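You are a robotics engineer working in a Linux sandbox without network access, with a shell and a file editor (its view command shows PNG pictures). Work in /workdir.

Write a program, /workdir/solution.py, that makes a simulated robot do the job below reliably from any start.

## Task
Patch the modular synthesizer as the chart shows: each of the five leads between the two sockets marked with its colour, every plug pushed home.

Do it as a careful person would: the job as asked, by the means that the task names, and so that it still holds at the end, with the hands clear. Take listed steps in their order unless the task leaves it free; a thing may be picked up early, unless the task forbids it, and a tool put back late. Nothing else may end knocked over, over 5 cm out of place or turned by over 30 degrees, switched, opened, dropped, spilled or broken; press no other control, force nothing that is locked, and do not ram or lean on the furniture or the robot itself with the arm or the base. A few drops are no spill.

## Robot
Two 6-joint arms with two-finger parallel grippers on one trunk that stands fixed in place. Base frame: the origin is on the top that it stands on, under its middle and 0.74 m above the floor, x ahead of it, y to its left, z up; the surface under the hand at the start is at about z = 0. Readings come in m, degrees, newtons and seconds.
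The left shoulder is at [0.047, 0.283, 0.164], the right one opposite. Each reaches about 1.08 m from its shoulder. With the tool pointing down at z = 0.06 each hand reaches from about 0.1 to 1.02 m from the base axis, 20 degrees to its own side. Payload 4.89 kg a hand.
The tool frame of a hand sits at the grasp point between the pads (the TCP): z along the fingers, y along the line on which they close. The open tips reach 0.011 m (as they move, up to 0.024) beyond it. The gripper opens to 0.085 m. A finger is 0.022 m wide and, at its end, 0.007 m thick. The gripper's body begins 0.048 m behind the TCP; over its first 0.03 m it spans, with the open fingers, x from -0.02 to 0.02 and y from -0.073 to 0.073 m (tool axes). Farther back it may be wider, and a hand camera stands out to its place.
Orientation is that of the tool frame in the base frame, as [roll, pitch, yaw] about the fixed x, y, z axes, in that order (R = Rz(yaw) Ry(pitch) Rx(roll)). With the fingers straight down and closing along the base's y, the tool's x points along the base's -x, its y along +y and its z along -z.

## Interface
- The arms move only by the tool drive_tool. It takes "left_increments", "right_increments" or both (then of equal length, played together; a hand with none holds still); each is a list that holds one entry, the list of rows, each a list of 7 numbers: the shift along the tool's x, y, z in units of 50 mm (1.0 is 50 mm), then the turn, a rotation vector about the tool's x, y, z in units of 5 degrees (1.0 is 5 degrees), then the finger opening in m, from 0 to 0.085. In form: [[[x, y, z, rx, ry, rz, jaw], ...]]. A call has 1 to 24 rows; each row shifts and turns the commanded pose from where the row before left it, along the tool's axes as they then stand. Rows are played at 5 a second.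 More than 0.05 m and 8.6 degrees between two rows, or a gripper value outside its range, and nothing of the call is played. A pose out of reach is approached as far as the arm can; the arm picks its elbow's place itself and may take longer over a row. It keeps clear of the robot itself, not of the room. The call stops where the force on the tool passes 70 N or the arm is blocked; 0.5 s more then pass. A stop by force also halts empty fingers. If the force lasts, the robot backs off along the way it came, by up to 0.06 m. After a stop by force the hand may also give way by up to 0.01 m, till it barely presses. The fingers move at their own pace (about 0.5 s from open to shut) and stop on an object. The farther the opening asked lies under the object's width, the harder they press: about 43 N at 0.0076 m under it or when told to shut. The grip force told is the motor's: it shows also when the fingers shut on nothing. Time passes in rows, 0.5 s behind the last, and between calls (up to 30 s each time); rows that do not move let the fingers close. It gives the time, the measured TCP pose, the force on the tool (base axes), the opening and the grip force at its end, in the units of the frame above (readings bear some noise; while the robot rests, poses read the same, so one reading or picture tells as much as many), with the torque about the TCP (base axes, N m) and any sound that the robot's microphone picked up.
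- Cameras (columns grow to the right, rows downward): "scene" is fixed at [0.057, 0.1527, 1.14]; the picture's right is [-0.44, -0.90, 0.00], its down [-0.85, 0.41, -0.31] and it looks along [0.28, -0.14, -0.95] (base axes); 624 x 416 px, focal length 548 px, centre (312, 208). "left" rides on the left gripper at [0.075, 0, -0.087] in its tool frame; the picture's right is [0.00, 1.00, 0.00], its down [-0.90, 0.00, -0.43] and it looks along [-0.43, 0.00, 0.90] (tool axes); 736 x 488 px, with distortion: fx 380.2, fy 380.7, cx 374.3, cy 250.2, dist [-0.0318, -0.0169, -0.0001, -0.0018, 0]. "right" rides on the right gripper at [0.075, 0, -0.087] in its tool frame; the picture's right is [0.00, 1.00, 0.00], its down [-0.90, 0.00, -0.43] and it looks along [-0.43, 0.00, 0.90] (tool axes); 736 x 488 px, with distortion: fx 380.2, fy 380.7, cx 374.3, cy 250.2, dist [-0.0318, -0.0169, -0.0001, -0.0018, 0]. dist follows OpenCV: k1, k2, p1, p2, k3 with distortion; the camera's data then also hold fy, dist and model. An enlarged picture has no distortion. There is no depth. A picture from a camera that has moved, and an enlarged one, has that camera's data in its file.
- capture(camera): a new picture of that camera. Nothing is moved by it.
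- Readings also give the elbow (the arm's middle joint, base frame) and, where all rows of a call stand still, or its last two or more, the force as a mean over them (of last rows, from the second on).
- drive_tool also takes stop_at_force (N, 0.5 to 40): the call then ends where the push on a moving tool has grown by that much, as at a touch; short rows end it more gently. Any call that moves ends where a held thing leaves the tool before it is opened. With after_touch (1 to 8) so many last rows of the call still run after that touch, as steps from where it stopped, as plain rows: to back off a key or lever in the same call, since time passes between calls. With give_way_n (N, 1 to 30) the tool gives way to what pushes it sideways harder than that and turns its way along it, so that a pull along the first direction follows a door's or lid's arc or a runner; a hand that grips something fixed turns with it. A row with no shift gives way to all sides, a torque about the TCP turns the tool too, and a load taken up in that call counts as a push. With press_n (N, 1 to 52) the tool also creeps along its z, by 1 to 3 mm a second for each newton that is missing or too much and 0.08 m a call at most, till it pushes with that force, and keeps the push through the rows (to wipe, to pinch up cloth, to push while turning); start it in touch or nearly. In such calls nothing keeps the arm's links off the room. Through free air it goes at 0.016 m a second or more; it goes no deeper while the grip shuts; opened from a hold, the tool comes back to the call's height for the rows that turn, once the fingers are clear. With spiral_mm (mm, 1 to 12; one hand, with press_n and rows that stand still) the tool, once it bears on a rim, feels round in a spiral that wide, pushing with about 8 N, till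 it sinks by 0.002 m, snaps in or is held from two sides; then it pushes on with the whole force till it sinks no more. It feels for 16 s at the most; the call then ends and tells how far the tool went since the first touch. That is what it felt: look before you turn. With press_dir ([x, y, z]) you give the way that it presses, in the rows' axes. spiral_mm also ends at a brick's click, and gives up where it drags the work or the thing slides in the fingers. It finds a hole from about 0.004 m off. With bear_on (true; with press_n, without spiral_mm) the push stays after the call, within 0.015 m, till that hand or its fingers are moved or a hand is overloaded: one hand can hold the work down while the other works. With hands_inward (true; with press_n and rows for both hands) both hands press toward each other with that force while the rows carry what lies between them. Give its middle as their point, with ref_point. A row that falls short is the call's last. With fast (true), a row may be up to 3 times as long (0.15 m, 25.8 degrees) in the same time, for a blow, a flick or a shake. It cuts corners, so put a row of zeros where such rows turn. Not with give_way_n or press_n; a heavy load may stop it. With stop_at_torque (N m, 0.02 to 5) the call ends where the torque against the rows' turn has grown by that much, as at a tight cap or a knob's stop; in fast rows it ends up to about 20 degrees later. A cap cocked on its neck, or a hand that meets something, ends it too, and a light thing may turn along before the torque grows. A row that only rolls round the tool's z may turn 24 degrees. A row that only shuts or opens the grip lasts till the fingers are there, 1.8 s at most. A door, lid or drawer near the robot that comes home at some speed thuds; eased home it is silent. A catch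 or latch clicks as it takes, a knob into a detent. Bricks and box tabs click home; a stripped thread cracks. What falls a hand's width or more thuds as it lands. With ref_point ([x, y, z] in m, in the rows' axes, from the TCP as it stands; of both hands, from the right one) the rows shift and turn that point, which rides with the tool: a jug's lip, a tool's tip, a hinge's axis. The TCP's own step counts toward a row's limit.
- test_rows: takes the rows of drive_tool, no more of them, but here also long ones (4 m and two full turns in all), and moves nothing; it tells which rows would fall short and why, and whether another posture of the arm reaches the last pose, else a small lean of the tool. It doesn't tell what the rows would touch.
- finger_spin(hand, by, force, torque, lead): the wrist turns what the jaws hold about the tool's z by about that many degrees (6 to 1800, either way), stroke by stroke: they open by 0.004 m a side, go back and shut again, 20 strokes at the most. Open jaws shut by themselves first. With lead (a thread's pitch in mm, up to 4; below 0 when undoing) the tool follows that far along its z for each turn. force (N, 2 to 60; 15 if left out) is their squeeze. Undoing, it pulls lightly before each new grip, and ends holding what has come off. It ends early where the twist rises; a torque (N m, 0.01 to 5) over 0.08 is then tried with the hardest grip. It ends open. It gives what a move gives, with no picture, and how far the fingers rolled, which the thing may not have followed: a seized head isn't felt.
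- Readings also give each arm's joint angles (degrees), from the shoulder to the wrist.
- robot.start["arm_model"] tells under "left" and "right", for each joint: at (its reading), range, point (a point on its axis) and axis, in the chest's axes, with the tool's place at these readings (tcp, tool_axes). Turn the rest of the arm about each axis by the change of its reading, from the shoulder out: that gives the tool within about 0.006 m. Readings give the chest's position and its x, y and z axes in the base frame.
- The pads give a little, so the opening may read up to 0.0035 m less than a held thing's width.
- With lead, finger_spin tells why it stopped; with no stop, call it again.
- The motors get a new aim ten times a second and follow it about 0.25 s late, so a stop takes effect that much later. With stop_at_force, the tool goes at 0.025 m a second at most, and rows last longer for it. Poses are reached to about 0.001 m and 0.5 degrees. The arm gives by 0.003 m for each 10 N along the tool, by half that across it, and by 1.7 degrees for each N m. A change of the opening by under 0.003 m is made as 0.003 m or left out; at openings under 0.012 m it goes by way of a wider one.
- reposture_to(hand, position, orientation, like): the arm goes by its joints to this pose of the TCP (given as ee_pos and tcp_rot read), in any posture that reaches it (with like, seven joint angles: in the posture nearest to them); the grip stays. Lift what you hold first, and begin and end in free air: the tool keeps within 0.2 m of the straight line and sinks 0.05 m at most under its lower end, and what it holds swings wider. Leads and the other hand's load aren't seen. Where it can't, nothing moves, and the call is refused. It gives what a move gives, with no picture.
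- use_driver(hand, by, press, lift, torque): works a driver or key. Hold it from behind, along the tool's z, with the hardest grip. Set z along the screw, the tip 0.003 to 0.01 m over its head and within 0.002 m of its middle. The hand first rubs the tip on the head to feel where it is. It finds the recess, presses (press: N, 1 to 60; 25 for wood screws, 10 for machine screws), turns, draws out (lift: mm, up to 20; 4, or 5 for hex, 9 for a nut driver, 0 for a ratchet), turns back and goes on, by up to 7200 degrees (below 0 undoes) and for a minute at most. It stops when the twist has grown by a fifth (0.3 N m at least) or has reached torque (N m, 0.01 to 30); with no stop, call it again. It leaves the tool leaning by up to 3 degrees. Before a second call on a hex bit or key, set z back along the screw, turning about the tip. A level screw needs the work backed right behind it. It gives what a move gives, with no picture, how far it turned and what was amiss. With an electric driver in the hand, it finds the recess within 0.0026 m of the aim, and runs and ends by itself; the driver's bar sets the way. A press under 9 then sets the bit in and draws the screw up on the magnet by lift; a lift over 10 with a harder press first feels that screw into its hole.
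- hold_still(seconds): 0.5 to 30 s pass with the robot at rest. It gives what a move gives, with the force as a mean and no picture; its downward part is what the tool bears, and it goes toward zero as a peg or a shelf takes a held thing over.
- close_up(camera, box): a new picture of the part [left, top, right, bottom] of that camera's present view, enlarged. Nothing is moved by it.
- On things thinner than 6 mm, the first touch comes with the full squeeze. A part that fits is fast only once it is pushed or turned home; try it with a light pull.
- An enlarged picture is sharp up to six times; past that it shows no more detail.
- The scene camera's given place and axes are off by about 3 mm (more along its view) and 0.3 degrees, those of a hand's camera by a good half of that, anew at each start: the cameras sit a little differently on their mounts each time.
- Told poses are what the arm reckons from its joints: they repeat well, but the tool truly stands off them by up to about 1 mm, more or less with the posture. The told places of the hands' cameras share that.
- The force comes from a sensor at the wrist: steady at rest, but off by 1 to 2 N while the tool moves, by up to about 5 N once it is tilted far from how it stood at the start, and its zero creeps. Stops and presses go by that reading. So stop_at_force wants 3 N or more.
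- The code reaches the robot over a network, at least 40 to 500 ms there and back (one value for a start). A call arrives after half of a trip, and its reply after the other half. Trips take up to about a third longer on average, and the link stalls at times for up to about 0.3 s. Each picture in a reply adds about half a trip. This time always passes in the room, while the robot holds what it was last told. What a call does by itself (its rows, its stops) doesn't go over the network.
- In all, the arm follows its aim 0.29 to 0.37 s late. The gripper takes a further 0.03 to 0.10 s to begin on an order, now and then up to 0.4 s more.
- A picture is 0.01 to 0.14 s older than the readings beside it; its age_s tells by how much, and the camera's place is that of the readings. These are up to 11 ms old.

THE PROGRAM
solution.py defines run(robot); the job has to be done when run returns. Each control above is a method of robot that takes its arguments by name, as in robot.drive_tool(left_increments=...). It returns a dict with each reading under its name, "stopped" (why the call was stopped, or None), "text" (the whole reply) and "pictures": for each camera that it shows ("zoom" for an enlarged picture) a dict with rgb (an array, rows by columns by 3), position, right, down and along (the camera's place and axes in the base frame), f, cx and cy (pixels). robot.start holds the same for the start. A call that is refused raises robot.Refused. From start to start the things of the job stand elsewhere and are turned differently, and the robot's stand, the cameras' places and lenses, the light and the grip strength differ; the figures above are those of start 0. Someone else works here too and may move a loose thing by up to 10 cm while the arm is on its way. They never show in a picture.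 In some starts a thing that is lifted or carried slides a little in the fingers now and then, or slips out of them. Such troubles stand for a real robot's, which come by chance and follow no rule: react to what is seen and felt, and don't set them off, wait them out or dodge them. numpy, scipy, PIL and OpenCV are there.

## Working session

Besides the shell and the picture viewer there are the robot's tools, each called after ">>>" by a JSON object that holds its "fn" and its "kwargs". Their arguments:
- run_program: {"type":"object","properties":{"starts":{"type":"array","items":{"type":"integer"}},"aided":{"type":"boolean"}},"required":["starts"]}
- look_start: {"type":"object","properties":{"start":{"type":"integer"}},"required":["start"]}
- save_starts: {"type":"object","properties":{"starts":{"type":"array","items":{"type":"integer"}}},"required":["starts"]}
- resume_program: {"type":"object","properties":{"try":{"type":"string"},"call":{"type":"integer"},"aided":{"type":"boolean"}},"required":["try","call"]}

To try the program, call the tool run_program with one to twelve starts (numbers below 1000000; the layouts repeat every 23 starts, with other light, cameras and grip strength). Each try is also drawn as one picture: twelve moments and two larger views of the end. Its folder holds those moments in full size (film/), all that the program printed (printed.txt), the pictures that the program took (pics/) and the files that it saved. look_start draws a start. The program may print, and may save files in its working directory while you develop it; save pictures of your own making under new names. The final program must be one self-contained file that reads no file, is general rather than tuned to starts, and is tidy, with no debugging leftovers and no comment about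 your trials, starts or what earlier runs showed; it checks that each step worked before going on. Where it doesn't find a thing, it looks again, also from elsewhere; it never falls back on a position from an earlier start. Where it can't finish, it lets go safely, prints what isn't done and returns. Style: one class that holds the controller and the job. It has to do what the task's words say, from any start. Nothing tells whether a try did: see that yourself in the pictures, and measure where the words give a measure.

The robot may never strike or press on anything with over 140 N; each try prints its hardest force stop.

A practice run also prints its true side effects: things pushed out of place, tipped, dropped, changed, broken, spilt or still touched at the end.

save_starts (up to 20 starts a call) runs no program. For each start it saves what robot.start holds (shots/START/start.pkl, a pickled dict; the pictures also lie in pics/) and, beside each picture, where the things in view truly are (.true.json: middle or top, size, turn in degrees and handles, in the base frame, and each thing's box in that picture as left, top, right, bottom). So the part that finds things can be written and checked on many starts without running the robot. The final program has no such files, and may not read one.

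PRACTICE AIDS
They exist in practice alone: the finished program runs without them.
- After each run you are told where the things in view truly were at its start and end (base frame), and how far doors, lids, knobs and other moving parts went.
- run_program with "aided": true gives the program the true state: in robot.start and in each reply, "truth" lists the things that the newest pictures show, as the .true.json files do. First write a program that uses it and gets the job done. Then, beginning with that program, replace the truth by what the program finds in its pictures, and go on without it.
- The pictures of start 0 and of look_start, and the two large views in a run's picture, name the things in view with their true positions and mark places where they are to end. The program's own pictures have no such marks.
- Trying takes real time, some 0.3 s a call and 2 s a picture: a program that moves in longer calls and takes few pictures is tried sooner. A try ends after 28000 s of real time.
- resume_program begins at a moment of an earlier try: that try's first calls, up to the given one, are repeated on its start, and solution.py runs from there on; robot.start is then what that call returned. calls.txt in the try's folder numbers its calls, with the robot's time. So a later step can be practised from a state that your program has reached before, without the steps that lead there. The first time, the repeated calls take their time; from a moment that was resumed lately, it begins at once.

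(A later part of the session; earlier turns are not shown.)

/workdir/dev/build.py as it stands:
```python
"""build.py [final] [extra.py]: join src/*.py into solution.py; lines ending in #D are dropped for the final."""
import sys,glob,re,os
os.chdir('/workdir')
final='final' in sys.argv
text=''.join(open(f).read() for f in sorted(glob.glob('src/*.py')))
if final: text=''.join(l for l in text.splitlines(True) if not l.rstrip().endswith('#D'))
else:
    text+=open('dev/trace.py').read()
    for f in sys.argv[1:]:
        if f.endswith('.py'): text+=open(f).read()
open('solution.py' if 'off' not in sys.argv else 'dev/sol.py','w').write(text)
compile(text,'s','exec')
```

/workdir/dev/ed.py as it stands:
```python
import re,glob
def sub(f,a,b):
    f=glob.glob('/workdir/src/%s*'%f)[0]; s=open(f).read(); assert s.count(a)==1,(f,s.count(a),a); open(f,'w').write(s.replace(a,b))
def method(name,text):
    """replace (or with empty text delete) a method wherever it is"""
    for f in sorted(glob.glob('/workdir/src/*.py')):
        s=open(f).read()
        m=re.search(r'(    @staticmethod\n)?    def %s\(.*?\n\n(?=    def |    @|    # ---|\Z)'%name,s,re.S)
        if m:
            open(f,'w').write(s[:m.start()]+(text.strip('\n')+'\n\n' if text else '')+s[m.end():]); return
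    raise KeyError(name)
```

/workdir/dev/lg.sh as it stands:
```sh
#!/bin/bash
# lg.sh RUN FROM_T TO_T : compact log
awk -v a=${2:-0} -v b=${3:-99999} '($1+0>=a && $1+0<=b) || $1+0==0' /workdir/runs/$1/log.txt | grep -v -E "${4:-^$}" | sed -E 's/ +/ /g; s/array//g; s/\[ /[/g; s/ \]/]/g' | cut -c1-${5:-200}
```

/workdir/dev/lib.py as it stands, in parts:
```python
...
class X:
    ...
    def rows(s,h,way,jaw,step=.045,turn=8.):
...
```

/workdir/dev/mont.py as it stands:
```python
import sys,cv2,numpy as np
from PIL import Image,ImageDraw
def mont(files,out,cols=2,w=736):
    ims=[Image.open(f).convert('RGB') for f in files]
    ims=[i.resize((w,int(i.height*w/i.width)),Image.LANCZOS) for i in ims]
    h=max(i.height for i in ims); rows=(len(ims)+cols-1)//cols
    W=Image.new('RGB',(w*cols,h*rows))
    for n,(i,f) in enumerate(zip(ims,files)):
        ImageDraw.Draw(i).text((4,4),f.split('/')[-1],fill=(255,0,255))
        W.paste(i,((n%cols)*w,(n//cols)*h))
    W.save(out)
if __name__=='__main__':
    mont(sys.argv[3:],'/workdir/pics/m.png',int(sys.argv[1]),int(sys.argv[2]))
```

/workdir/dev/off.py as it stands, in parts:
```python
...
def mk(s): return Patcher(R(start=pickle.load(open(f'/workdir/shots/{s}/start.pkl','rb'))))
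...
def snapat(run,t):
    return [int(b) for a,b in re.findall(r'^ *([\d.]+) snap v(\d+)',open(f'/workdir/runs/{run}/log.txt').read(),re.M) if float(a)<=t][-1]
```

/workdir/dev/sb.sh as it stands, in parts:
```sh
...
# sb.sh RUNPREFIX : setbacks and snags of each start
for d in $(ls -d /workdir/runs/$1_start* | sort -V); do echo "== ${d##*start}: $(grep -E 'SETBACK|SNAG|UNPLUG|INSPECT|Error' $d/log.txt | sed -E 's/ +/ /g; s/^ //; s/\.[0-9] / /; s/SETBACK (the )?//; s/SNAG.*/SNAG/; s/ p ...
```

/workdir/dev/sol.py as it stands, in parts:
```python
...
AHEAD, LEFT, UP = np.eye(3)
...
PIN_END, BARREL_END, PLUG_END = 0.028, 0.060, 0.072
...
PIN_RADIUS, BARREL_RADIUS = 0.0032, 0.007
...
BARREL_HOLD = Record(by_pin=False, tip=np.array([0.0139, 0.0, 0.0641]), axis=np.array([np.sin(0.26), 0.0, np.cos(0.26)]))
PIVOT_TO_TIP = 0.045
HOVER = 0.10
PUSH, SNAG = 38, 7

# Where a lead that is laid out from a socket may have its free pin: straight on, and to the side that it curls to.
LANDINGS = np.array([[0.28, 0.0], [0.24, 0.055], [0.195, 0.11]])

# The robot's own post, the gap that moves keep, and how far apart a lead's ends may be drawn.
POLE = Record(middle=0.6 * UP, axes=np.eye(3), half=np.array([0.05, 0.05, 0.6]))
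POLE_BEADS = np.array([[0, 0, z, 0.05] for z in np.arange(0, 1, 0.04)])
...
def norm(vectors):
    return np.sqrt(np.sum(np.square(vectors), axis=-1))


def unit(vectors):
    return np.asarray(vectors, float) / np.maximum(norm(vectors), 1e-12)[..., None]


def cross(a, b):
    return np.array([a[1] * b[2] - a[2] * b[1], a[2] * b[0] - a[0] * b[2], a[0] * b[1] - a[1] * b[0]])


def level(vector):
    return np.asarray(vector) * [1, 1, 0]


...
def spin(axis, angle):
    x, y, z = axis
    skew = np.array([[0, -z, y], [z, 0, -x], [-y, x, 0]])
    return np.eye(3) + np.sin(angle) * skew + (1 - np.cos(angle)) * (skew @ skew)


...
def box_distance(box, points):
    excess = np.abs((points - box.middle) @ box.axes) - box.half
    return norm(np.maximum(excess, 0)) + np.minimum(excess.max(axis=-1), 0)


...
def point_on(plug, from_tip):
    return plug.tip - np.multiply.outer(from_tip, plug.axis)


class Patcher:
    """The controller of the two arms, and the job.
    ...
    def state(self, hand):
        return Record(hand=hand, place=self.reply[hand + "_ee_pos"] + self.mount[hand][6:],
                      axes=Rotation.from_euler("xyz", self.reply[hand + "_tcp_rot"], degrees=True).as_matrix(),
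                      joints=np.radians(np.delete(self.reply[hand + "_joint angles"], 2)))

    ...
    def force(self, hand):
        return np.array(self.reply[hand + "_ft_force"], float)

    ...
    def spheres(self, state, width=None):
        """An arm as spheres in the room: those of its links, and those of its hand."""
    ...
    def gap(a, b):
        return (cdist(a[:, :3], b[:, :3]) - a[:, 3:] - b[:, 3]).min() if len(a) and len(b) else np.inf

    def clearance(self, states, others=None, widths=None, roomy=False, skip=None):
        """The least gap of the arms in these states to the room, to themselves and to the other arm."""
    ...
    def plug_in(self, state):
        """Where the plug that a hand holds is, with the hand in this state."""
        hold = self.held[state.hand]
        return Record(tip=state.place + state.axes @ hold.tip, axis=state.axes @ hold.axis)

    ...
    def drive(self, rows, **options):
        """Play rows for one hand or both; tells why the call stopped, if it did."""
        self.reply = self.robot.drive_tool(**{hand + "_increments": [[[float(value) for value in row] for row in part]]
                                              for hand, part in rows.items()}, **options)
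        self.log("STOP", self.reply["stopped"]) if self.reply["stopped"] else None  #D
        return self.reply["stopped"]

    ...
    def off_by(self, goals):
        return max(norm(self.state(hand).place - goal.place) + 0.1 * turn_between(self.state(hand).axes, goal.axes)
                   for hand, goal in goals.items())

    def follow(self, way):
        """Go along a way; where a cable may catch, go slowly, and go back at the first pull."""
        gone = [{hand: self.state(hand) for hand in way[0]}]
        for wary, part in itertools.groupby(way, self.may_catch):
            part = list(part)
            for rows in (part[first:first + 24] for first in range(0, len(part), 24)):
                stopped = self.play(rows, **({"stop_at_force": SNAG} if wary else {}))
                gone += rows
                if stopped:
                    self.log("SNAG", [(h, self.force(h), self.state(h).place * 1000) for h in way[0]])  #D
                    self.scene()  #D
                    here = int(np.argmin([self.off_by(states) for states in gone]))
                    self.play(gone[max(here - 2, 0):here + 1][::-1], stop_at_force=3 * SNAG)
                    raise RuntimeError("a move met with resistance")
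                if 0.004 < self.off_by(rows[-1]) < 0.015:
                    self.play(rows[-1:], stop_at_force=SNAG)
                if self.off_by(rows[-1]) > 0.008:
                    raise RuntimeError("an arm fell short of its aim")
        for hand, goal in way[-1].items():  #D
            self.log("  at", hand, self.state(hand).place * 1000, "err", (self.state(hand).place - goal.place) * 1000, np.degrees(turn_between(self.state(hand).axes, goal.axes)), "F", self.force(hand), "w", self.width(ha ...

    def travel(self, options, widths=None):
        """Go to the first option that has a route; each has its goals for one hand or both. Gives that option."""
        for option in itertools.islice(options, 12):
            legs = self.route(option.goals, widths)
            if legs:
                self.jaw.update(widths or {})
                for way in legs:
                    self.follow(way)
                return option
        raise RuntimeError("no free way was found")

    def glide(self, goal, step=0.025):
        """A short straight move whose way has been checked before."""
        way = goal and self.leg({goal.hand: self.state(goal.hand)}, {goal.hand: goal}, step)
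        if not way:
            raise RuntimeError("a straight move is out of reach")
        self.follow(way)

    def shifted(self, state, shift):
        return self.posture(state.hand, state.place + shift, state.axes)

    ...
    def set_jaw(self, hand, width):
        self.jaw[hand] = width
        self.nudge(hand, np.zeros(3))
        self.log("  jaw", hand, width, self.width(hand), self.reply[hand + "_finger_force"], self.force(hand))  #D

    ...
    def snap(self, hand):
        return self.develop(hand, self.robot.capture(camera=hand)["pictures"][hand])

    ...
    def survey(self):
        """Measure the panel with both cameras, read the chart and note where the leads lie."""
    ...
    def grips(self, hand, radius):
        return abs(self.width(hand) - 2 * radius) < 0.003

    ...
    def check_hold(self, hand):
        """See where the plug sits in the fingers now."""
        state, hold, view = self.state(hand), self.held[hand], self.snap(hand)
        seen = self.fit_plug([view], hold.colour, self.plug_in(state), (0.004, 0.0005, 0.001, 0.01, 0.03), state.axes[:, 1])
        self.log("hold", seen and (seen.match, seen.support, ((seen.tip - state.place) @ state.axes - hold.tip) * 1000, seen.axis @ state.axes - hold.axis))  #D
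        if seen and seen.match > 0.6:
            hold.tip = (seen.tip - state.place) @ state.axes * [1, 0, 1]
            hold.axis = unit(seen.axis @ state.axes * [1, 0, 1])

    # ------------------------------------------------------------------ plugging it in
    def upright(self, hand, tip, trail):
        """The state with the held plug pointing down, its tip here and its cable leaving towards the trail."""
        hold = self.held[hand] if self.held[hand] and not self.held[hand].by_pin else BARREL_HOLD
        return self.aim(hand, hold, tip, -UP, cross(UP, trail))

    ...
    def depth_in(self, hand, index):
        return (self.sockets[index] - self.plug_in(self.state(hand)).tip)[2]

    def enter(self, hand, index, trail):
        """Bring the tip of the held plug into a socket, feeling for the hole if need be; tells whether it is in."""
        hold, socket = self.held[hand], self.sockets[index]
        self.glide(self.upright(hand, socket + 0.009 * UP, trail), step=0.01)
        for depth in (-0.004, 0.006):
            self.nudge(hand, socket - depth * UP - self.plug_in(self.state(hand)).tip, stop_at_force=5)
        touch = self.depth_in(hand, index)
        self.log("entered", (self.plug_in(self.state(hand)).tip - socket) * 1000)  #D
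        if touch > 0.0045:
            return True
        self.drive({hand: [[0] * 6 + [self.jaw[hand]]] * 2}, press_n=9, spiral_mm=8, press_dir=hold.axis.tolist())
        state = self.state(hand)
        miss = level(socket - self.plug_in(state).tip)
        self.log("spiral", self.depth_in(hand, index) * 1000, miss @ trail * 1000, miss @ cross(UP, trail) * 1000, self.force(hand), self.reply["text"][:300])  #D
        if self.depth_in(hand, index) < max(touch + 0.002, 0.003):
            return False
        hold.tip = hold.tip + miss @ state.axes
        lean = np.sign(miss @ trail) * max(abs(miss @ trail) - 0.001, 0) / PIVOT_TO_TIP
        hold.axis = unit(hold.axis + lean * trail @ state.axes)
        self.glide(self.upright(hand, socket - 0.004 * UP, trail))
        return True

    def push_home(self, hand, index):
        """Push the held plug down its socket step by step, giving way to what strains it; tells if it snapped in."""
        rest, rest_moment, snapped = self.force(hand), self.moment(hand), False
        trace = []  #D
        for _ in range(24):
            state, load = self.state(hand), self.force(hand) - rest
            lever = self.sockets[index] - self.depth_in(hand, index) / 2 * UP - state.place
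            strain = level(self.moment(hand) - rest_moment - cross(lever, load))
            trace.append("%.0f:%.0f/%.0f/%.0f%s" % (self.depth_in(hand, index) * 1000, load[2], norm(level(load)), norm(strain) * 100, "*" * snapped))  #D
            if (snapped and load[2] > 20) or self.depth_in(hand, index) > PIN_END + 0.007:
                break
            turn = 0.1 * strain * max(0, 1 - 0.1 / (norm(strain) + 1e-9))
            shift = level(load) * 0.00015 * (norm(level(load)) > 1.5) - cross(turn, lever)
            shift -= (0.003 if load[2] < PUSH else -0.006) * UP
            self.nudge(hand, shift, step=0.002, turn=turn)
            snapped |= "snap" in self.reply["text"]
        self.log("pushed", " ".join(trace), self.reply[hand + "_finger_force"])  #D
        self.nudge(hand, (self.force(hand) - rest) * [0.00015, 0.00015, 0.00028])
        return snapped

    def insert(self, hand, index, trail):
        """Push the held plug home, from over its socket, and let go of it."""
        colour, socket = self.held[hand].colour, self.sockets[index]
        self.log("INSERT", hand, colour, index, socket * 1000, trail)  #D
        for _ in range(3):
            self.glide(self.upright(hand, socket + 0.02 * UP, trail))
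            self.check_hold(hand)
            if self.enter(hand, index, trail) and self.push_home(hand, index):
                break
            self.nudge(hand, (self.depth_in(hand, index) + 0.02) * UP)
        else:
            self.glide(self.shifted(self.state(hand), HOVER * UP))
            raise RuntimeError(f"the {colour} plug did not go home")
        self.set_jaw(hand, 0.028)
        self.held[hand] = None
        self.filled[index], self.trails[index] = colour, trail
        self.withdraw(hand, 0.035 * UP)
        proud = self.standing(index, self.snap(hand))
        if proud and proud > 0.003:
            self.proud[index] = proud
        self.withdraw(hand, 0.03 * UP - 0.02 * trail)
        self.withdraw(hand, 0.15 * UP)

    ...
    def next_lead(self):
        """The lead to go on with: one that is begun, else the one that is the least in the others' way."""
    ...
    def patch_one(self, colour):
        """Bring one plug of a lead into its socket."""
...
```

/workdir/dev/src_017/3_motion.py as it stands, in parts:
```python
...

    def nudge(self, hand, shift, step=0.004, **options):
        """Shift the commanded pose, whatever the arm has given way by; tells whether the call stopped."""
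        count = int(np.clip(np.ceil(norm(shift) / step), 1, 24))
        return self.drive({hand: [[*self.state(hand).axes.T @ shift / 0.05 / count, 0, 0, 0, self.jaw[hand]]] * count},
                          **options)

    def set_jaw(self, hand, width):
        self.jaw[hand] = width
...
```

```bash
cd /workdir; cat > /tmp/ed1.py <<'E'
from ed import *
method('enter','''
    def enter(self, hand, index, trail):
        """Feel for a socket's hole with light touches, as the plug may have swung in the fingers; tells if it is in."""
        hold, socket = self.held[hand], self.sockets[index]
        pivot, axis = point_on(hold, PIVOT_TO_TIP), hold.axis
        for swing, aside in PROBES:
            hold.axis = spin(LEFT, swing / PIVOT_TO_TIP) @ axis
            hold.tip = pivot + PIVOT_TO_TIP * hold.axis + aside * LEFT
            self.glide(self.upright(hand, socket + 0.009 * UP, trail), step=0.01)
            for depth in (-0.004, 0.008):
                way = socket - depth * UP - self.plug_in(self.state(hand)).tip
                if self.nudge(hand, way, step=0.002, stop_at_force=5):
                    break
            self.log("probe", swing * 1000, aside * 1000, (self.plug_in(self.state(hand)).tip - socket) * 1000)  #D
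            if self.depth_in(hand, index) > 0.0058:
                return True
        return False
''')
method('push_home','''
    def push_home(self, hand, index):
        """Push the held plug down its socket step by step, easing off sideways; tells whether it snapped in."""
        def unload():
            self.nudge(hand, (self.force(hand) - rest) * [0.00015, 0.00015, 0.00028])

        rest, snapped, regrips = self.force(hand), False, 0
        trace = []  #D
        for _ in range(36):
            load, depth = self.force(hand) - rest, self.depth_in(hand, index)
            trace.append("%.0f:%.0f%s" % (depth * 1000, load[2], "*" * snapped))  #D
            if load[2] > (20 if snapped or depth < 0.0075 else PUSH) or depth > PIN_END + 0.009:
                break
            if load[2] > 24 + 8 * regrips and depth > 0.014:  # a new grip takes the strain off a wedged plug
                unload()
                self.set_jaw(hand, 0.019)
                self.set_jaw(hand, 0.0)
                regrips += 1
                trace.append("R")  #D
            else:
                self.nudge(hand, level(load) * 0.00015 * (norm(level(load)) > 1.5) - 0.003 * UP, step=0.002)
                snapped |= "snap" in self.reply["text"]
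        self.log("pushed", " ".join(trace), self.reply[hand + "_finger_force"])  #D
        unload()
        return snapped
''')
method('nudge','''
    def nudge(self, hand, shift, step=0.004, **options):
        """Shift the commanded pose, whatever the arm has given way by; tells whether the call stopped."""
        count = int(np.clip(np.ceil(norm(shift) / step), 1, 24))
        return self.drive({hand: [[*shift @ self.state(hand).axes / 0.05 / count, 0, 0, 0, self.jaw[hand]]] * count},
                          **options)
''')
method('moment','')
sub('0','PIVOT_TO_TIP = 0.045\nHOVER = 0.10\nPUSH, SNAG = 38, 7','''HOVER = 0.10
PUSH, SNAG = 46, 7

# Where to feel for a socket's hole: the cable tends to swing the tip of a held plug towards the camera.
PIVOT_TO_TIP = 0.05
PROBES = 0.001 * np.array([(1.3, 0), (3.3, 0), (-0.7, 0), (5.3, 0), (2.3, 1.5), (2.3, -1.5), (7.3, 0), (0.3, 1.5),
                           (0.3, -1.5), (-2.7, 0), (4.3, 1.5), (4.3, -1.5), (9.3, 0), (-4.7, 0), (6.3, 1.5), (6.3, -1.5),
                           (11.3, 0), (-1.7, 1.5), (-1.7, -1.5), (-6.7, 0), (13.3, 0)])''')
sub('6','''        for _ in range(3):
            self.glide(self.upright(hand, socket + 0.02 * UP, trail))
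            self.check_hold(hand)
            if self.enter(hand, index, trail) and self.push_home(hand, index):
                break
            self.nudge(hand, (self.depth_in(hand, index) + 0.02) * UP)
        else:
''','''        snapped = False
        for _ in range(4):
            self.glide(self.upright(hand, socket + 0.02 * UP, trail))
            entered = self.check_hold(hand) and self.enter(hand, index, trail)
            snapped = entered and self.push_home(hand, index)
            if snapped or not entered:
                break
            self.nudge(hand, (self.depth_in(hand, index) + 0.01) * UP)
        if not snapped:
''')
sub('6','''        if seen and seen.match > 0.6:
            hold.tip = (seen.tip - state.place) @ state.axes * [1, 0, 1]
            hold.axis = unit(seen.axis @ state.axes * [1, 0, 1])
''','''        if seen and seen.match > 0.45:
            hold.tip = (seen.tip - state.place) @ state.axes * [1, 0, 1]
            hold.axis = unit(seen.axis @ state.axes * [1, 0, 1])
        return self.grips(hand, BARREL_RADIUS)
''')
sub('6','"""See where the plug sits in the fingers now."""','"""See where the plug sits in the fingers now; tells whether it is still there."""')
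E
dev/py /tmp/ed1.py
cat > dev/e8.py <<'E'

SCENES = False
def truth(p, hand):
    r = p.robot.capture(camera=hand); st = p.state(hand); plug = p.plug_in(st)
    t = min([t for t in r.get('truth', []) if t['name'] == p.held[hand].colour + ' patch plug'], key=lambda t: norm(np.array(t['centre']) - point_on(plug, .036)), default=None)
    return t and (t['centre'][2], t.get('tilt'))
def insert(p, hand, index, trail):
    socket = p.sockets[index]; hold = p.held[hand]
    p.log('INSERT', hand, trail)
    p.glide(p.upright(hand, socket + 0.02 * UP, trail))
    p.check_hold(hand)
    for tilt, side, along in ((0,0,0), (.12,0,0), (-.08,0,0), (0,.002,0), (0,0,.004), (.18,0,0), (.07,0,-.003), (-.07,0,.003), (0,0,-.003), (.1,0,-.004)):
        hold.axis = spin(LEFT, -.026) @ hold.axis if tilt or side or along else hold.axis
        pivot = point_on(hold, .05) if not(tilt or side or along) else hold.tip - .05 * spin(LEFT, .026) @ hold.axis
        hold.axis = spin(LEFT, -tilt) @ hold.axis
        hold.tip = pivot + .05 * hold.axis - along * unit(cross(LEFT, hold.axis)) + LEFT * side
        p.glide(p.upright(hand, socket + 0.02 * UP, trail))
        p.log('TRIAL', tilt, side, along, truth(p, hand))
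        for _ in range(3):
            ent = p.enter(hand, index, trail)
            p.log('  in', ent, truth(p, hand))
            ok = ent and p.push_home(hand, index)
            p.log('  RESULT', ok, truth(p, hand))
            p.nudge(hand, (p.depth_in(hand, index) + 0.02) * UP)
            if ok or not ent: break
        if not ok: break
    raise RuntimeError('done')
Patcher.insert = insert
def run(robot):
    import traceback
    p=Patcher(robot)
    try:
        p.survey(); p.patch_one(p.next_lead())
    except Exception as e: print(repr(e)[:200]); p.log(traceback.format_exc())
E
python3 dev/build.py dev/e8.py
```

```text
(no output)
```

>>> {"fn": "run_program", "kwargs": {"starts": [1,8,10], "aided": true}}

```text
start 1: the program ran to its end; ended at 347 s after 234 calls; force stops 0; side effects: patch purple b is still touched; picture: runs/021_start1/film.png
truly, at the start (base frame, m): yellow patch lead middle [0.446, 0.399, 0.006]; yellow patch plug middle [0.364, 0.302, 0.007], turned -25.0 degrees; yellow patch plug middle [0.403, 0.274, 0.007], turned -46.0 degrees; blue patch lead middle [0.241, -0.35, 0.003]; blue patch plug middle [0.187, -0.232, 0.007], turned 4.0 degrees; blue patch plug middle [0.233, -0.22, 0.007], turned -148.0 degrees; green patch lead middle [0.479, 0.393, 0.005]; green patch plug middle [0.512, 0.267, 0.007], turned -157.0 degrees; green patch plug middle [0.563, 0.292, 0.007], turned -152.0 degrees; purple patch lead middle [0.449, -0.444, 0.003]; purple patch plug middle [0.359, -0.35, 0.007], turned 11.0 degrees; purple patch plug middle [0.399, -0.324, 0.007], turned 16.0 degrees; patch chart middle [0.624, -0.019, 0.133], turned -92.0 degrees
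truly, at the end (base frame, m): red patch lead middle [0.089, 0.234, 0.003]; red patch plug middle [0.131, 0.112, 0.007], turned 63.0 degrees; red patch plug middle [0.173, 0.135, 0.007], turned -162.0 degrees; yellow patch lead middle [0.446, 0.399, 0.006]; yellow patch plug middle [0.364, 0.302, 0.007], turned -25.0 degrees; yellow patch plug middle [0.403, 0.274, 0.007], turned -46.0 degrees; blue patch lead middle [0.241, -0.35, 0.003]; blue patch plug middle [0.187, -0.232, 0.007], turned 4.0 degrees; blue patch plug middle [0.233, -0.22, 0.007], turned -148.0 degrees; green patch lead middle [0.479, 0.393, 0.005]; green patch plug middle [0.512, 0.267, 0.007], turned -157.0 degrees; green patch plug middle [0.563, 0.292, 0.007], turned -152.0 degrees; purple patch lead middle [0.419, -0.244, 0.078]; purple patch plug middle [0.411, -0.417, 0.007], turned -10.0 degrees; purple patch plug middle [0.335, -0.165, 0.119], turned 150.0 degrees; patch chart middle [0.624, -0.019, 0.133], turned -92.0 degrees
RuntimeError('done')

start 8: the program ran to its end; ended at 511 s after 324 calls; force stops 0; side effects: patch purple a is still touched; picture: runs/021_start8/film.png
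truly, at the start (base frame, m): red patch lead middle [0.235, 0.349, 0.003]; red patch plug middle [0.233, 0.219, 0.007], turned 43.0 degrees; red patch plug middle [0.281, 0.227, 0.007], turned 178.0 degrees; yellow patch lead middle [0.341, 0.415, 0.003]; yellow patch plug middle [0.333, 0.286, 0.007], turned 26.0 degrees; yellow patch plug middle [0.381, 0.292, 0.007], turned -180.0 degrees; blue patch lead middle [0.305, -0.466, 0.005]; blue patch plug middle [0.272, -0.341, 0.007], turned -176.0 degrees; blue patch plug middle [0.332, -0.335, 0.007], turned -180.0 degrees; green patch lead middle [0.56, 0.379, 0.003]; green patch plug middle [0.486, 0.272, 0.007], turned 105.0 degrees; green patch plug middle [0.53, 0.253, 0.007], turned 122.0 degrees; purple patch lead middle [0.36, -0.406, 0.003]; purple patch plug middle [0.393, -0.286, 0.007], turned 157.0 degrees; purple patch plug middle [0.444, -0.299, 0.007], turned -54.0 degrees; patch chart middle [0.613, -0.028, 0.133], turned -91.0 degrees
truly, at the end (base frame, m): red patch lead middle [0.235, 0.349, 0.003]; red patch plug middle [0.233, 0.219, 0.007], turned 43.0 degrees; red patch plug middle [0.281, 0.227, 0.007], turned 178.0 degrees; yellow patch lead middle [0.341, 0.415, 0.003]; yellow patch plug middle [0.333, 0.286, 0.007], turned 26.0 degrees; yellow patch plug middle [0.381, 0.292, 0.007], turned -180.0 degrees; blue patch lead middle [0.3, -0.466, 0.003]; blue patch plug middle [0.274, -0.34, 0.007], turned -11.0 degrees; blue patch plug middle [0.329, -0.336, 0.007], turned -55.0 degrees; green patch lead middle [0.56, 0.379, 0.003]; green patch plug middle [0.486, 0.272, 0.007], turned 105.0 degrees; green patch plug middle [0.53, 0.253, 0.007], turned 122.0 degrees; purple patch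 lead middle [0.326, -0.247, 0.06]; purple patch plug middle [0.334, -0.158, 0.119], turned 108.0 degrees; purple patch plug middle [0.39, -0.404, 0.007], turned -160.0 degrees; patch chart middle [0.613, -0.028, 0.133], turned -91.0 degrees
RuntimeError('done')

start 10: the program ran to its end; ended at 461 s after 293 calls; force stops 0; side effects: patch purple b is still touched; picture: runs/021_start10/film.png
truly, at the start (base frame, m): yellow patch lead middle [0.345, 0.409, 0.003]; yellow patch plug middle [0.269, 0.304, 0.007], turned -7.0 degrees; yellow patch plug middle [0.312, 0.284, 0.007], turned 147.0 degrees; blue patch lead middle [0.224, -0.457, 0.003]; blue patch plug middle [0.23, -0.327, 0.007], turned -23.0 degrees; blue patch plug middle [0.277, -0.338, 0.007], turned -176.0 degrees; green patch lead middle [0.551, 0.349, 0.003]; green patch plug middle [0.503, 0.228, 0.007], turned 117.0 degrees; green patch plug middle [0.55, 0.219, 0.007], turned 135.0 degrees; purple patch lead middle [0.437, -0.415, 0.003]; purple patch plug middle [0.34, -0.327, 0.007], turned 15.0 degrees; purple patch plug middle [0.379, -0.298, 0.007], turned 20.0 degrees; patch chart middle [0.574, -0.056, 0.133], turned -91.0 degrees
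truly, at the end (base frame, m): red patch lead middle [0.167, 0.297, 0.003]; red patch plug middle [0.087, 0.194, 0.007], turned 6.0 degrees; red patch plug middle [0.13, 0.172, 0.007], turned 141.0 degrees; yellow patch plug middle [0.269, 0.304, 0.007], turned -7.0 degrees; blue patch lead middle [0.224, -0.457, 0.003]; blue patch plug middle [0.23, -0.327, 0.007], turned -23.0 degrees; blue patch plug middle [0.277, -0.338, 0.007], turned -176.0 degrees; purple patch lead middle [0.378, -0.228, 0.074]; purple patch plug middle [0.383, -0.389, 0.007], turned -10.0 degrees; purple patch plug middle [0.283, -0.162, 0.118], turned 106.0 degrees; patch chart middle [0.574, -0.056, 0.133], turned -91.0 degrees
RuntimeError('done')
```

```bash
cd /workdir; for s in 1 8 10; do echo == $s; grep -E "TRIAL|  in |RESULT|pushed|probe" runs/021_start$s/log.txt | sed -E 's/ +/ /g; s/array//g; s/^ *[0-9.]+ //; s/probe ([-0-9.]+)00 ([-0-9.]+)00 \[.* ([-0-9.]+) ?\]/p\3/' | cut -c1-150 | tr '\n' ' ' | sed 's/TRIAL/\n/g'; echo; done
```

```text
== 1

 0 0 0 (0.116, 1) p-7.63 in True (0.089, 1) pushed 8:0 10:1 12:5 14:5 18:6 19:12 19:19 24:12 27:12 29:14* 30:20* 31:27* 42.100 RESULT True (0.066, 1) 
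 0.120 0 0 (0.116, 8) p-0.6 p-0.34 p-0.84 p-1.25 p-0.47 p-0.48 p-8.13 in True (0.088, 1) pushed 8:0 10:1 12:6 16:4 17:7 19:14 20:17 24:13 28:13 30:14* 30:22* 41.700 RESULT True (0.066, 0) 
 -0.080 0 0 (0.116, 3) p-0.75 p-0.28 p-7.79 in True (0.088, 2) pushed 8:0 9:3 11:7 14:6 16:12 17:13 19:17 24:12 27:12 30:13* 30:19* 30:28* 42.000 RESULT True (0.066, 1) 
 0 0.002 0 (0.116, 1) p-6.91 in True (0.089, 1) pushed 7:0 9:0 12:4 15:2 18:5 19:9 20:15 24:11 28:10 29:10* 30:17* 30:26* 41.900 RESULT True (0.066, 0) 
 0 0 0.004 (0.115, 1) p0.58 p-7.82 in True (0.088, 6) pushed 8:0 8:6 8:14 8:22 8:31 9:35 11:39 12:42 15:43 R 15:-1 18:10 22:9 24:11 26:14 29:13 34:9 35:12* 36:19* 36:25* 42.100 RESULT True (0.066, 1) 
 0.180 0 0 (0.122, 14) p-6.74 in True (0.095, 13) pushed 7:0 7:8 7:16 7:23 41.800 RESULT False (0.095, 13) p-6.51 in True (0.095, 12) pushed 7:0 6:8 7:16 6:24 41.900 RESULT False (0.095, 12) p-6.29 in True (0.096, 10) pushed 6:0 6:8 6:16 6:24 41.400 RESULT False (0.096, 10) 
== 8

 0 0 0 (0.115, 0) p-7.48 in True (0.089, 3) pushed 7:0 9:3 10:7 14:7 17:7 17:14 20:16 23:14 26:13 29:14 31:19* 31:26* 42.400 RESULT True (0.066, 0) 
 0.120 0 0 (0.117, 9) p-0.94 p-0.64 p-1.09 p-0.64 p-0.89 p-0.89 p-2.01 p-0.97 p-0.98 p-1.63 p-0.8 p-0.69 p-8.62 in True (0.088, 2) pushed 9:0 11:3 12:7 15:7 18:9 19:15 20:19 24:14 28:13 30:15* 31:23* 42.400 RESULT True (0.066, 0) 
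 -0.080 0 0 (0.117, 2) p-2.64 p-1.03 p-7.11 in True (0.09, 1) pushed 7:0 10:-0 12:5 14:7 17:6 18:13 18:20 23:14 25:15 29:14 31:17* 31:25* 43.000 RESULT True (0.066, 1) 
 0 0.002 0 (0.117, 1) p-2.06 p-3.67 p-1.13 p-1.5 p-1.27 p-0.87 p-1.24 p-0.85 p-0.84 p-1.29 p-1.03 p-7.53 in True (0.089, 1) pushed 8:0 11:1 12:6 16:5 18:6 19:11 20:16 25:13 28:13 31:14* 31:21* 42.000 RESULT True (0.066, 1) 
 0 0 0.004 (0.117, 2) p-0.53 p-0.47 p-0.96 p-2.28 p-0.37 p-0.48 p-7.69 in True (0.089, 6) pushed 8:0 8:7 8:16 8:25 8:34 9:39 22:9 23:15 27:12 30:12 34:10* 34:21* 42.100 RESULT True (0.066, 1) 
 0.180 0 0 (0.12, 13) p-4.94 p-4.5 p-5.19 p-4.28 p-4.77 p-4.73 p-4.13 p-5.17 p-5.46 p-5.93 in True (0.095, 16) pushed 6:0 6:8 6:17 6:24 42.600 RESULT False (0.095, 16) p-5.75 p-5.11 p-6.36 in True (0.095, 17) pushed 6:0 6:8 6:17 7:24 42.500 RESULT False (0.094, 18) p-6.26 in True (0.095, 16) pushed 6:0 6:8 6:16 6:25 43.000 RESULT False (0.095, 16) 
== 10

 0 0 0 (0.117, 0) p-8.13 in True (0.088, 2) pushed 8:0 10:4 12:8 15:5 18:6 19:11 21:15 26:9 29:10 30:12* 30:20* 29.700 RESULT True (0.066, 0) 
 0.120 0 0 (0.117, 8) p-0.9 p-0.91 p-1.17 p-0.68 p-0.96 p-0.96 p-2.63 p-1.23 p-1.14 p-1.82 p-0.86 p-1.03 p-7.67 in True (0.089, 3) pushed 8:0 10:3 11:8 15:8 18:7 19:12 21:14 25:11 29:9 31:12* 31:22* 30.100 RESULT True (0.066, 0) 
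 -0.080 0 0 (0.117, 3) p-2.33 p-1.28 p-7.44 in True (0.089, 3) pushed 7:0 10:2 11:6 14:7 18:5 18:12 21:15 26:9 28:11 31:11* 31:21* 29.800 RESULT True (0.066, 1) 
 0 0.002 0 (0.117, 1) p-2.68 p-7.84 in True (0.089, 2) pushed 8:0 10:2 12:6 16:4 17:10 20:11 21:14 25:11 28:10 31:12* 31:21* 29.800 RESULT True (0.066, 1) 
 0 0 0.004 (0.117, 2) p-0.86 p-0.83 p-1.19 p-2.31 p-0.93 p-0.94 p-7.65 in True (0.089, 7) pushed 8:0 8:10 8:19 8:27 8:34 10:38 12:38 24:11 27:11 31:11 35:8* 35:17* 35:27* 29.900 RESULT True (0.066, 1) 
 0.180 0 0 (0.121, 12) p-4.93 p-4.65 p-5.31 p-4.53 p-4.8 p-4.72 p-4.54 p-5.11 p-5.11 p-5.89 in True (0.095, 16) pushed 6:0 6:8 6:16 6:24 29.700 RESULT False (0.095, 16) p-5.66 p-5.31 p-6.07 in True (0.095, 17) pushed 6:0 6:9 6:17 6:24 29.500 RESULT False (0.094, 18) p-6.29 in True (0.095, 17) pushed 6:0 6:9 6:16 6:21 29.700 RESULT False (0.095, 17) 
```

```bash
cd /workdir; cat > /tmp/ed1.py <<'E'
from ed import *
method('enter','''
    def enter(self, hand, index, trail):
        """Feel for a socket's hole with light touches, as the plug may have swung in the fingers; tells if it is in."""
        hold, socket = self.held[hand], self.sockets[index]
        pivot, axis, length, touches = point_on(hold, PIVOT_TO_TIP), hold.axis, PIVOT_TO_TIP, []
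        for swing, aside in PROBES:
            hold.axis = spin(LEFT, swing / PIVOT_TO_TIP) @ axis
            hold.tip = pivot + length * hold.axis + aside * LEFT
            self.glide(self.upright(hand, socket + 0.01 * UP, trail), step=0.01)
            for depth in (-0.004, 0.0095):
                way = socket - depth * UP - self.plug_in(self.state(hand)).tip
                if self.nudge(hand, way, step=0.002, stop_at_force=5):
                    break
            self.log("probe", swing * 1000, aside * 1000, (self.plug_in(self.state(hand)).tip - socket) * 1000)  #D
            if self.depth_in(hand, index) > 0.007:
                return True
            touches.append(length - self.depth_in(hand, index))
            length = max(touches)
        return False
''')
sub('6','''if load[2] > (20 if snapped or depth < 0.0075 else PUSH) or''','''if load[2] > (20 if snapped else PUSH) or''')
sub('6','''        for _ in range(4):
            self.glide(self.upright(hand, socket + 0.02 * UP, trail))
            entered = self.check_hold(hand) and self.enter(hand, index, trail)
            snapped = entered and self.push_home(hand, index)
            if snapped or not entered:
                break
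            self.nudge(hand, (self.depth_in(hand, index) + 0.01) * UP)
        if not snapped:
''','''        for _ in range(3):
            self.glide(self.upright(hand, socket + 0.02 * UP, trail))
            self.check_hold(hand)
            if self.enter(hand, index, trail) and self.push_home(hand, index):
                break
            self.nudge(hand, (self.depth_in(hand, index) + 0.015) * UP)
        else:
''')
sub('6','        snapped = False\n        for _','        for _')
sub('6','''        return self.grips(hand, BARREL_RADIUS)
''','')
sub('6','''"""See where the plug sits in the fingers now; tells whether it is still there."""
        state, hold, view = self.state(hand), self.held[hand], self.snap(hand)
''','''"""See where the plug sits in the fingers now."""
        state, hold, view = self.state(hand), self.held[hand], self.snap(hand)
        if not self.grips(hand, BARREL_RADIUS):
            raise RuntimeError(f"the {hold.colour} plug has slipped from the fingers")
''')
E
dev/py /tmp/ed1.py; dev/lg.sh 017_start5 1000 1100 'cand|snap' 190 | head -40; grep -n "drive_tool" runs/017_start5/calls.txt | awk -F'[ :]+' '{print}' | grep -E " 104[0-9]" | cut -c1-200 | head
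```

```text
1001.7 at right [334.71 -90.14 226.5] err [0.24 0.5 -0.3] 0.216 F [-0.5 0.7 0.3] w 0.013 j [30. -17. 127. 124. 86. -15.] D 55
1001.7 INSERT right yellow 4 [336.85 -88.25 60.74] [0.71 0.71 0.]
1005.6 at right [335.21 -91.74 146.7] err [0.74 -1.1 -0.1] 0.443 F [-0.4 0.8 0.9] w 0.013 j [30. -10. 136. 140. 86. -15.] D 108
1005.6 hold (0.94, 15, ([0.17, 0.03, -0.36]), ([0.01, -0. , -0.]))
1007.2 at right [334.71 -90.44 137.] err [0.46 0.41 0.53] 0.200 F [-0.5 1. 0.7] w 0.013 j [30. -9. 137. 142. 86. -15.] D 111
1009.1 STOP stopped in row 5 (right hand): the force on the tool changed by as much as was asked; the commanded pose now lies on the row's line, as far along as the tool got
1023.4 pushed 3:-0 5:1 8:2 11:2 13:6 17:5 19:6 19:12 21:17 24:15 27:15 30:16* 31:20* 31:27* 32.700
1025.9 jaw right 0.028 0.028 0.100 [-1. 0.3 1.7]
1028.4 standing 4 (0.73, 13, 0, ([0.56, -0.68, -2.]))
1038.0 order [(0.0, 'blue')]
1038.0 choices [(1.95, 'left', ([136., -152., 7.])), (0.86, 'right', ([136., -152., 7.])), (0.14, 'right', ([97., -179., 7.]))]
1040.0 at right [321.61 -104.44 346.3] err [-0.1 0. -0.4] 0.316 F [-1.2 -0.2 -0.1] w 0.085 j [29. -23. 113. 104. 86. -16.] D 0
1044.1 at right [90.01 -234.04 236.6] err [0.44 -0. -0.4] 0.224 F [0.1 0.1 -0.4] w 0.085 j [35. -56. 135. 79. 90. 95.] D 0
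1046.2 SETBACK an arm fell short of its aim
1053.9 at right [268.71 -276.94 346.6] err [-0.17 0.66 0.05] 0.333 F [0.1 0.5 0.] w 0.085 j [2. -39. 115. 76. 90. 85.] D 0
1056.3 at right [359.81 -540.54 358.7] err [-0.19 -0.54 -1.3] 0.424 F [-0.1 1.4 0.1] w 0.085 j [-47. -27. 109. 82. 90. 43.] D 0
1056.3 order [(0.0, 'blue')]
1056.3 choices [(1.95, 'left', ([136., -152., 7.])), (0.86, 'right', ([136., -152., 7.])), (0.18, 'right', ([97., -179., 7.]))]
1059.0 at right [367.81 -356.34 372.3] err [0.55 0.53 0.66] 0.472 F [0. 0.5 0.] w 0.085 j [-13. -28. 107. 79. 90. 54.] D 0
1061.5 SETBACK an arm fell short of its aim
1068.4 at right [130.01 -251.34 449.2] err [0. 0.3 -0.3] 0.100 F [-0.6 0.2 -0.2] w 0.085 j [19. -45. 100. 55. 90. 80.] D 0
1071.5 at right [361.21 -539.34 509.9] err [1.21 0.66 -0.1] 0.300 F [-0.3 1.1 0.7] w 0.085 j [-46. -20. 81. 61. 90. 44.] D 0
1073.4 at right [359.91 -540.24 360.1] err [-0.09 -0.24 0.1] 0.413 F [0.3 1.2 0.6] w 0.085 j [-46. -27. 108. 82. 90. 44.] D 0
1073.4 order [(0.0, 'blue')]
1073.4 choices [(1.95, 'left', ([136., -152., 7.])), (0.86, 'right', ([136., -152., 7.])), (0.33, 'right', ([97., -179., 7.]))]
1076.7 at right [225.11 -264.24 318.7] err [0.14 0.6 0.1] 0.308 F [0.3 0.3 0.5] w 0.085 j [7. -44. 121. 76. 90. 68.] D 0
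1078.6 SETBACK an arm fell short of its aim
1086.3 at right [205.81 -254.34 429.9] err [0.61 0.76 -0.8] 0.359 F [-0.7 1.1 0.] w 0.085 j [11. -40. 102. 62. 90. 98.] D 0
1089.2 at right [359.11 -540.54 360.7] err [-0.89 -0.54 0.7] 0.173 F [0.1 0.8 0.] w 0.085 j [-47. -27. 108. 81. 90. 43.] D 0
1089.2 order [(0.0, 'blue')]
1089.2 choices [(1.95, 'left', ([136., -152., 7.])), (0.86, 'right', ([136., -152., 7.])), (0.14, 'right', ([97., -179., 7.]))]
1091.9 at right [410.91 -404.74 386.6] err [0.92 0.05 -0.55] 0.353 F [0.2 0.4 0.1] w 0.085 j [-20. -22. 102. 80. 90. 68.] D 0
1095.2 at right [84.51 -222.14 196.3] err [-0.54 -0.51 -0.7] 0.200 F [0.2 0.8 0.3] w 0.085 j [41. -54. 140. 87. 90. 121.] D 0
1099.6 at right [160.61 -208.54 197.] err [0.71 -0.1 -0.] 0.141 F [0.6 0.7 0.3] w 0.085 j [30. -45. 139. 94. 90. 110.] D 36
1099.6 choices [(1.05, 'right', ([136., -152., 7.])), (0.14, 'right', ([97., -179., 7.]))]
1099.6 PICK right blue [97.33 -179.05 7.] [-0.58 0.82 0.]
481:481 1040.0 s drive_tool
482:482 1044.1 s drive_tool
483:483 1045.4 s drive_tool
484:484 1046.2 s drive_tool
```

```bash
cd /workdir; python3 dev/build.py off; cat > /tmp/t13.py <<'E'
from off import *
sol.Patcher.log=lambda *a:None
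for run,t in (('017_start5',1046),('017_start5',1061),('017_start5',1078),('017_start5',1096),('017_start0',1154),('017_start0',1171),('017_start10',842),('017_start10',856)):
    v,keep=pickle.load(open(glob.glob(f'/workdir/runs/{run}/v{snapat(run,t):03d}_*.pkl')[0],'rb')); P=mk(int(run[9:])); vars(P).update(keep)
    s=P.state(v.hand); g=P.shifted(s,s.axes[:,1]*0.076)
    links,palm=P.spheres(g)
    print(run,t,round(P.reply['time_s']),v.hand,(g.place*1000).round(),np.degrees(s.joints).round(),np.degrees(g.joints).round(),'clear %.0f'%(1000*P.clearance({v.hand:g})),'pole %.0f %.0f'%(1000*(box_distance(POLE,palm[:,:3])-palm[:,3]).min(),1000*P.gap(np.vstack(links[2:]),POLE_BEADS)),'self %.0f %.0f'%(1000*P.gap(palm,np.vstack(links[:2])),1000*P.gap(np.vstack(links[3:]),np.vstack(links[:2]))))
E
dev/py /tmp/t13.py; grep -h -B3 "fell short" runs/017_start{0,10}/log.txt | grep -v cand | cut -c1-170 | sed -E 's/ +/ /g'| head -12
```

```text
017_start5 1046 1028 right [280. -37. 127.] [ 29.  -8. 138. 145.  86. -15.] [ 42.  -6. 136. 146.  89.  -3.] clear 18 pole 138 119 self 231 149
017_start5 1061 1028 right [280. -37. 127.] [ 29.  -8. 138. 145.  86. -15.] [ 42.  -6. 136. 146.  89.  -3.] clear 18 pole 138 119 self 231 149
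017_start5 1078 1028 right [280. -37. 127.] [ 29.  -8. 138. 145.  86. -15.] [ 42.  -6. 136. 146.  89.  -3.] clear 18 pole 138 119 self 231 149
017_start5 1096 1095 right [ 159. -209.  197.] [ 41. -54. 140.  87.  90. 121.] [ 30. -45. 139.  94.  90. 110.] clear 69 pole 102 160 self 69 137
017_start0 1154 1136 right [312.  77. 124.] [ 38.  13. 115. 141.  81. -36.] [ 46.  10. 119. 143.  82. -28.] clear 37 pole 186 128 self 320 219
017_start0 1171 1136 right [312.  77. 124.] [ 38.  13. 115. 141.  81. -36.] [ 46.  10. 119. 143.  82. -28.] clear 37 pole 186 128 self 320 219
017_start10 842 825 right [388. 188. 129.] [ 57.  25.  92. 114. 105. 103.] [ 56.  34.  78. 109. 105. 101.] clear 30 pole 288 44 self 377 268
017_start10 856 825 right [388. 188. 129.] [ 57.  25.  92. 114. 105. 103.] [ 56.  34.  78. 109. 105. 101.] clear 30 pole 288 44 self 377 268
1145.6 order [(0.19, 'yellow'), (3.0, 'green'), (0.09, 'blue')]
1145.6 choices [(2.23, 'left', array([ 156., -171., 7.])), (0.31, 'right', array([ 112., -189., 7.])), (1.12, 'right', array([ 156., -171., 7.]))]
1148.1 at right [381.89 37.68 344. ] err [ 0.7 -0.5 0.4] 0.398 F [ 0. -1.5 -0.9] w 0.085 j [ 37. -1. 96. 107. 80. -37.] D 0
1154.4 SETBACK an arm fell short of its aim
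--
1165.2 order [(0.19, 'yellow'), (3.0, 'green'), (0.09, 'blue')]
1165.2 choices [(2.23, 'left', array([ 156., -171., 7.])), (0.52, 'right', array([ 112., -189., 7.])), (1.2, 'right', array([ 156., -171., 7.]))]
1168.6 at right [ 256.09 -375.02 468.4 ] err [-0.09 0.29 -0.07] 0.191 F [ 0.3 -0.3 0.3] w 0.085 j [-29. -40. 96. 56. 90. 52.] D 0
1171.2 SETBACK an arm fell short of its aim
--
1180.1 order [(0.19, 'yellow'), (3.0, 'green'), (0.09, 'blue')]
1180.1 choices [(2.55, 'left', array([ 156., -171., 7.])), (0.31, 'right', array([ 112., -189., 7.])), (1.15, 'right', array([ 156., -171., 7.]))]
```

```bash
cd /workdir; cat > /tmp/ed1.py <<'E'
from ed import *
sub('3','''"""Go along a way; where a cable may catch, go slowly, and go back at the first pull."""''','''"""Go along a way, and tell whether the arm got there; where a cable may catch, go back at the first pull."""''')
sub('3','''                    raise RuntimeError("an arm fell short of its aim")
''','''                    self.log("SHORT", self.off_by(rows[-1]), self.reply["text"][-300:])  #D
                    return False
''')
sub('3','''self.spheres(goal)[1])))  #D
''','''self.spheres(goal)[1])))  #D
        return True
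''')
sub('3','''                for way in legs:
                    self.follow(way)
                return option
''','''                if all(self.follow(way) for way in legs):
                    return option
''')
sub('3','''        if not way:
            raise RuntimeError("a straight move is out of reach")
        self.follow(way)
''','''        if not way or not self.follow(way):
            raise RuntimeError("a straight move is out of reach")
''')
E
dev/py /tmp/ed1.py; dev/lg.sh 017_start0 578 820 'cand|snap| jaw |STOP' 130 | awk '!/ at / || (++n%3==0)' | head -70; python3 dev/mont.py 4 400 runs/017_start0/s0{580,646,697,709,733,814}.jpg runs/017_start0/s1{497,966}.jpg
```

```text
 578.0 pushed 3:1 3:6 8:3 8:11 8:18 8:25 42.800
 580.6 SNAG [('left', ([-0.1, 3.4, 0.9]), ([287.41, -17.48, 116.1]))]
 582.0 SETBACK a move met with resistance
 583.3 SNAG [-1.4 5.3 0.7] [287.41 -18.38 116.2]
 591.9 PUT DOWN left
 616.3 at left [352.21 -309.28 154.7] err [0.34 0.55 0.46] 0.513 F [0.6 0.2 -0.7] w 0.078 j [49. 34. 90. 150. 58. 133.] D 55
 631.3 at left [351.61 -309.48 304.6] err [-0.2 -0.2 0.2] 0.084 F [0.8 -0.3 -1.2] w 0.085 j [49. 25. 80. 132. 58. 133.] D 0
 638.2 order [(0.09, 'red'), (0.5, 'yellow'), (-2, 'green'), (0.44, 'blue')]
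 638.2 choices [(4.04, 'left', ([340., -360., 15.])), (-0.9, 'right', ([340., -360., 15.]))]
 644.2 at right [381.09 -343.52 229.6] err [-0.29 0.03 -0.26] 0.245 F [0.2 -0.4 -0.3] w 0.085 j [-10. -25. 126. 101. 90. -70.] D 0
 646.0 SETBACK the green plug is no longer where it was seen
 659.1 at right [359.89 -539.72 360.5] err [-0.11 0.28 0.5] 0.500 F [0.2 -0.5 0.7] w 0.085 j [-46. -27. 108. 81. 90. 44.] D 0
 659.1 order [(0.09, 'red'), (0.4, 'yellow'), (-2, 'green'), (0.44, 'blue')]
 659.1 UNPLUG green 2
 669.8 at right [387.39 -159.72 225.4] err [0.24 0.21 0.11] 0.434 F [0.5 0.3 0.9] w 0.028 j [27. -4. 110. 98. 102. 127.] D 61
 697.1 SNAG [('right', ([-0.8, 2.8, -3.2]), ([386.59, -160.02, 400.2]))]
 701.2 SETBACK a move met with resistance
 701.2 PUT DOWN right
 706.1 SNAG [('right', ([-0.8, 3. , -3.3]), ([387.29, -159.82, 401.2]))]
 709.6 SETBACK a move met with resistance
 709.6 PUT DOWN right
 713.1 at right [388.89 -160.92 380.8] err [-0.2 -0.2 -0.8] 0.100 F [0.7 0.7 -0.3] w 0.014 j [27. -6. 89. 75. 102. 128.] D 0
 720.0 SNAG [('right', ([5.2, 0.5, 1.6]), ([393.49, -252.52, 274.2]))]
 721.8 SETBACK a move met with resistance
 721.8 PUT DOWN right
 725.0 SNAG [('right', ([0. , 5.3, -2.1]), ([391.29, -241.42, 315.6]))]
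 727.5 SETBACK a move met with resistance
 727.5 PUT DOWN right
 730.8 SNAG [('right', ([-0.7, 6.2, -2.4]), ([392.19, -242.92, 316.]))]
 733.6 SETBACK a move met with resistance
 733.6 order [(0.09, 'red'), (0.49, 'yellow'), (0.0, 'green'), (0.44, 'blue')]
 755.4 at left [314.21 254.22 300.6] err [-0.19 -0.27 0.6] 0.300 F [-0.1 0.5 0.4] w 0.085 j [7. -31. 119. 88. 90. -53.] D 0
 757.6 SEARCH [366.36 284.49 0.] []
 763.2 at left [360.41 540.32 359.7] err [0.41 0.32 -0.3] 0.548 F [0.2 -0.4 0.] w 0.085 j [-47. -27. 109. 82. 90. -47.] D 0
 783.0 at right [314.99 -285.12 299.2] err [0.59 0.39 -0.8] 0.332 F [0.7 -0.3 0.] w 0.085 j [0. -34. 120. 86. 90. -60.] D 0
 783.0 SEARCH [366.36 -315.51 0.] [(([341.65, -251.08, 59.92]), ([-0.53, -0.15, 0.84]))]
 783.0 choices [(0.86, 'left', ([342., -251., 60.])), (1.25, 'right', ([342., -251., 60.]))]
 802.0 at left [360.21 539.82 399.2] err [-0.2 -0.3 -0.4] 0.000 F [-0.5 0.3 0.] w 0.085 j [-46. -26. 102. 76. 90. -47.] D 0
 814.8 at left [352.41 -208.28 212.7] err [0.53 0.6 -0.42] 0.224 F [0.1 -0.2 0.6] w 0.085 j [54. 28. 75. 102. 90. 74.] D 61
 814.8 choices []
 814.8 SETBACK no green plug can be gripped
```

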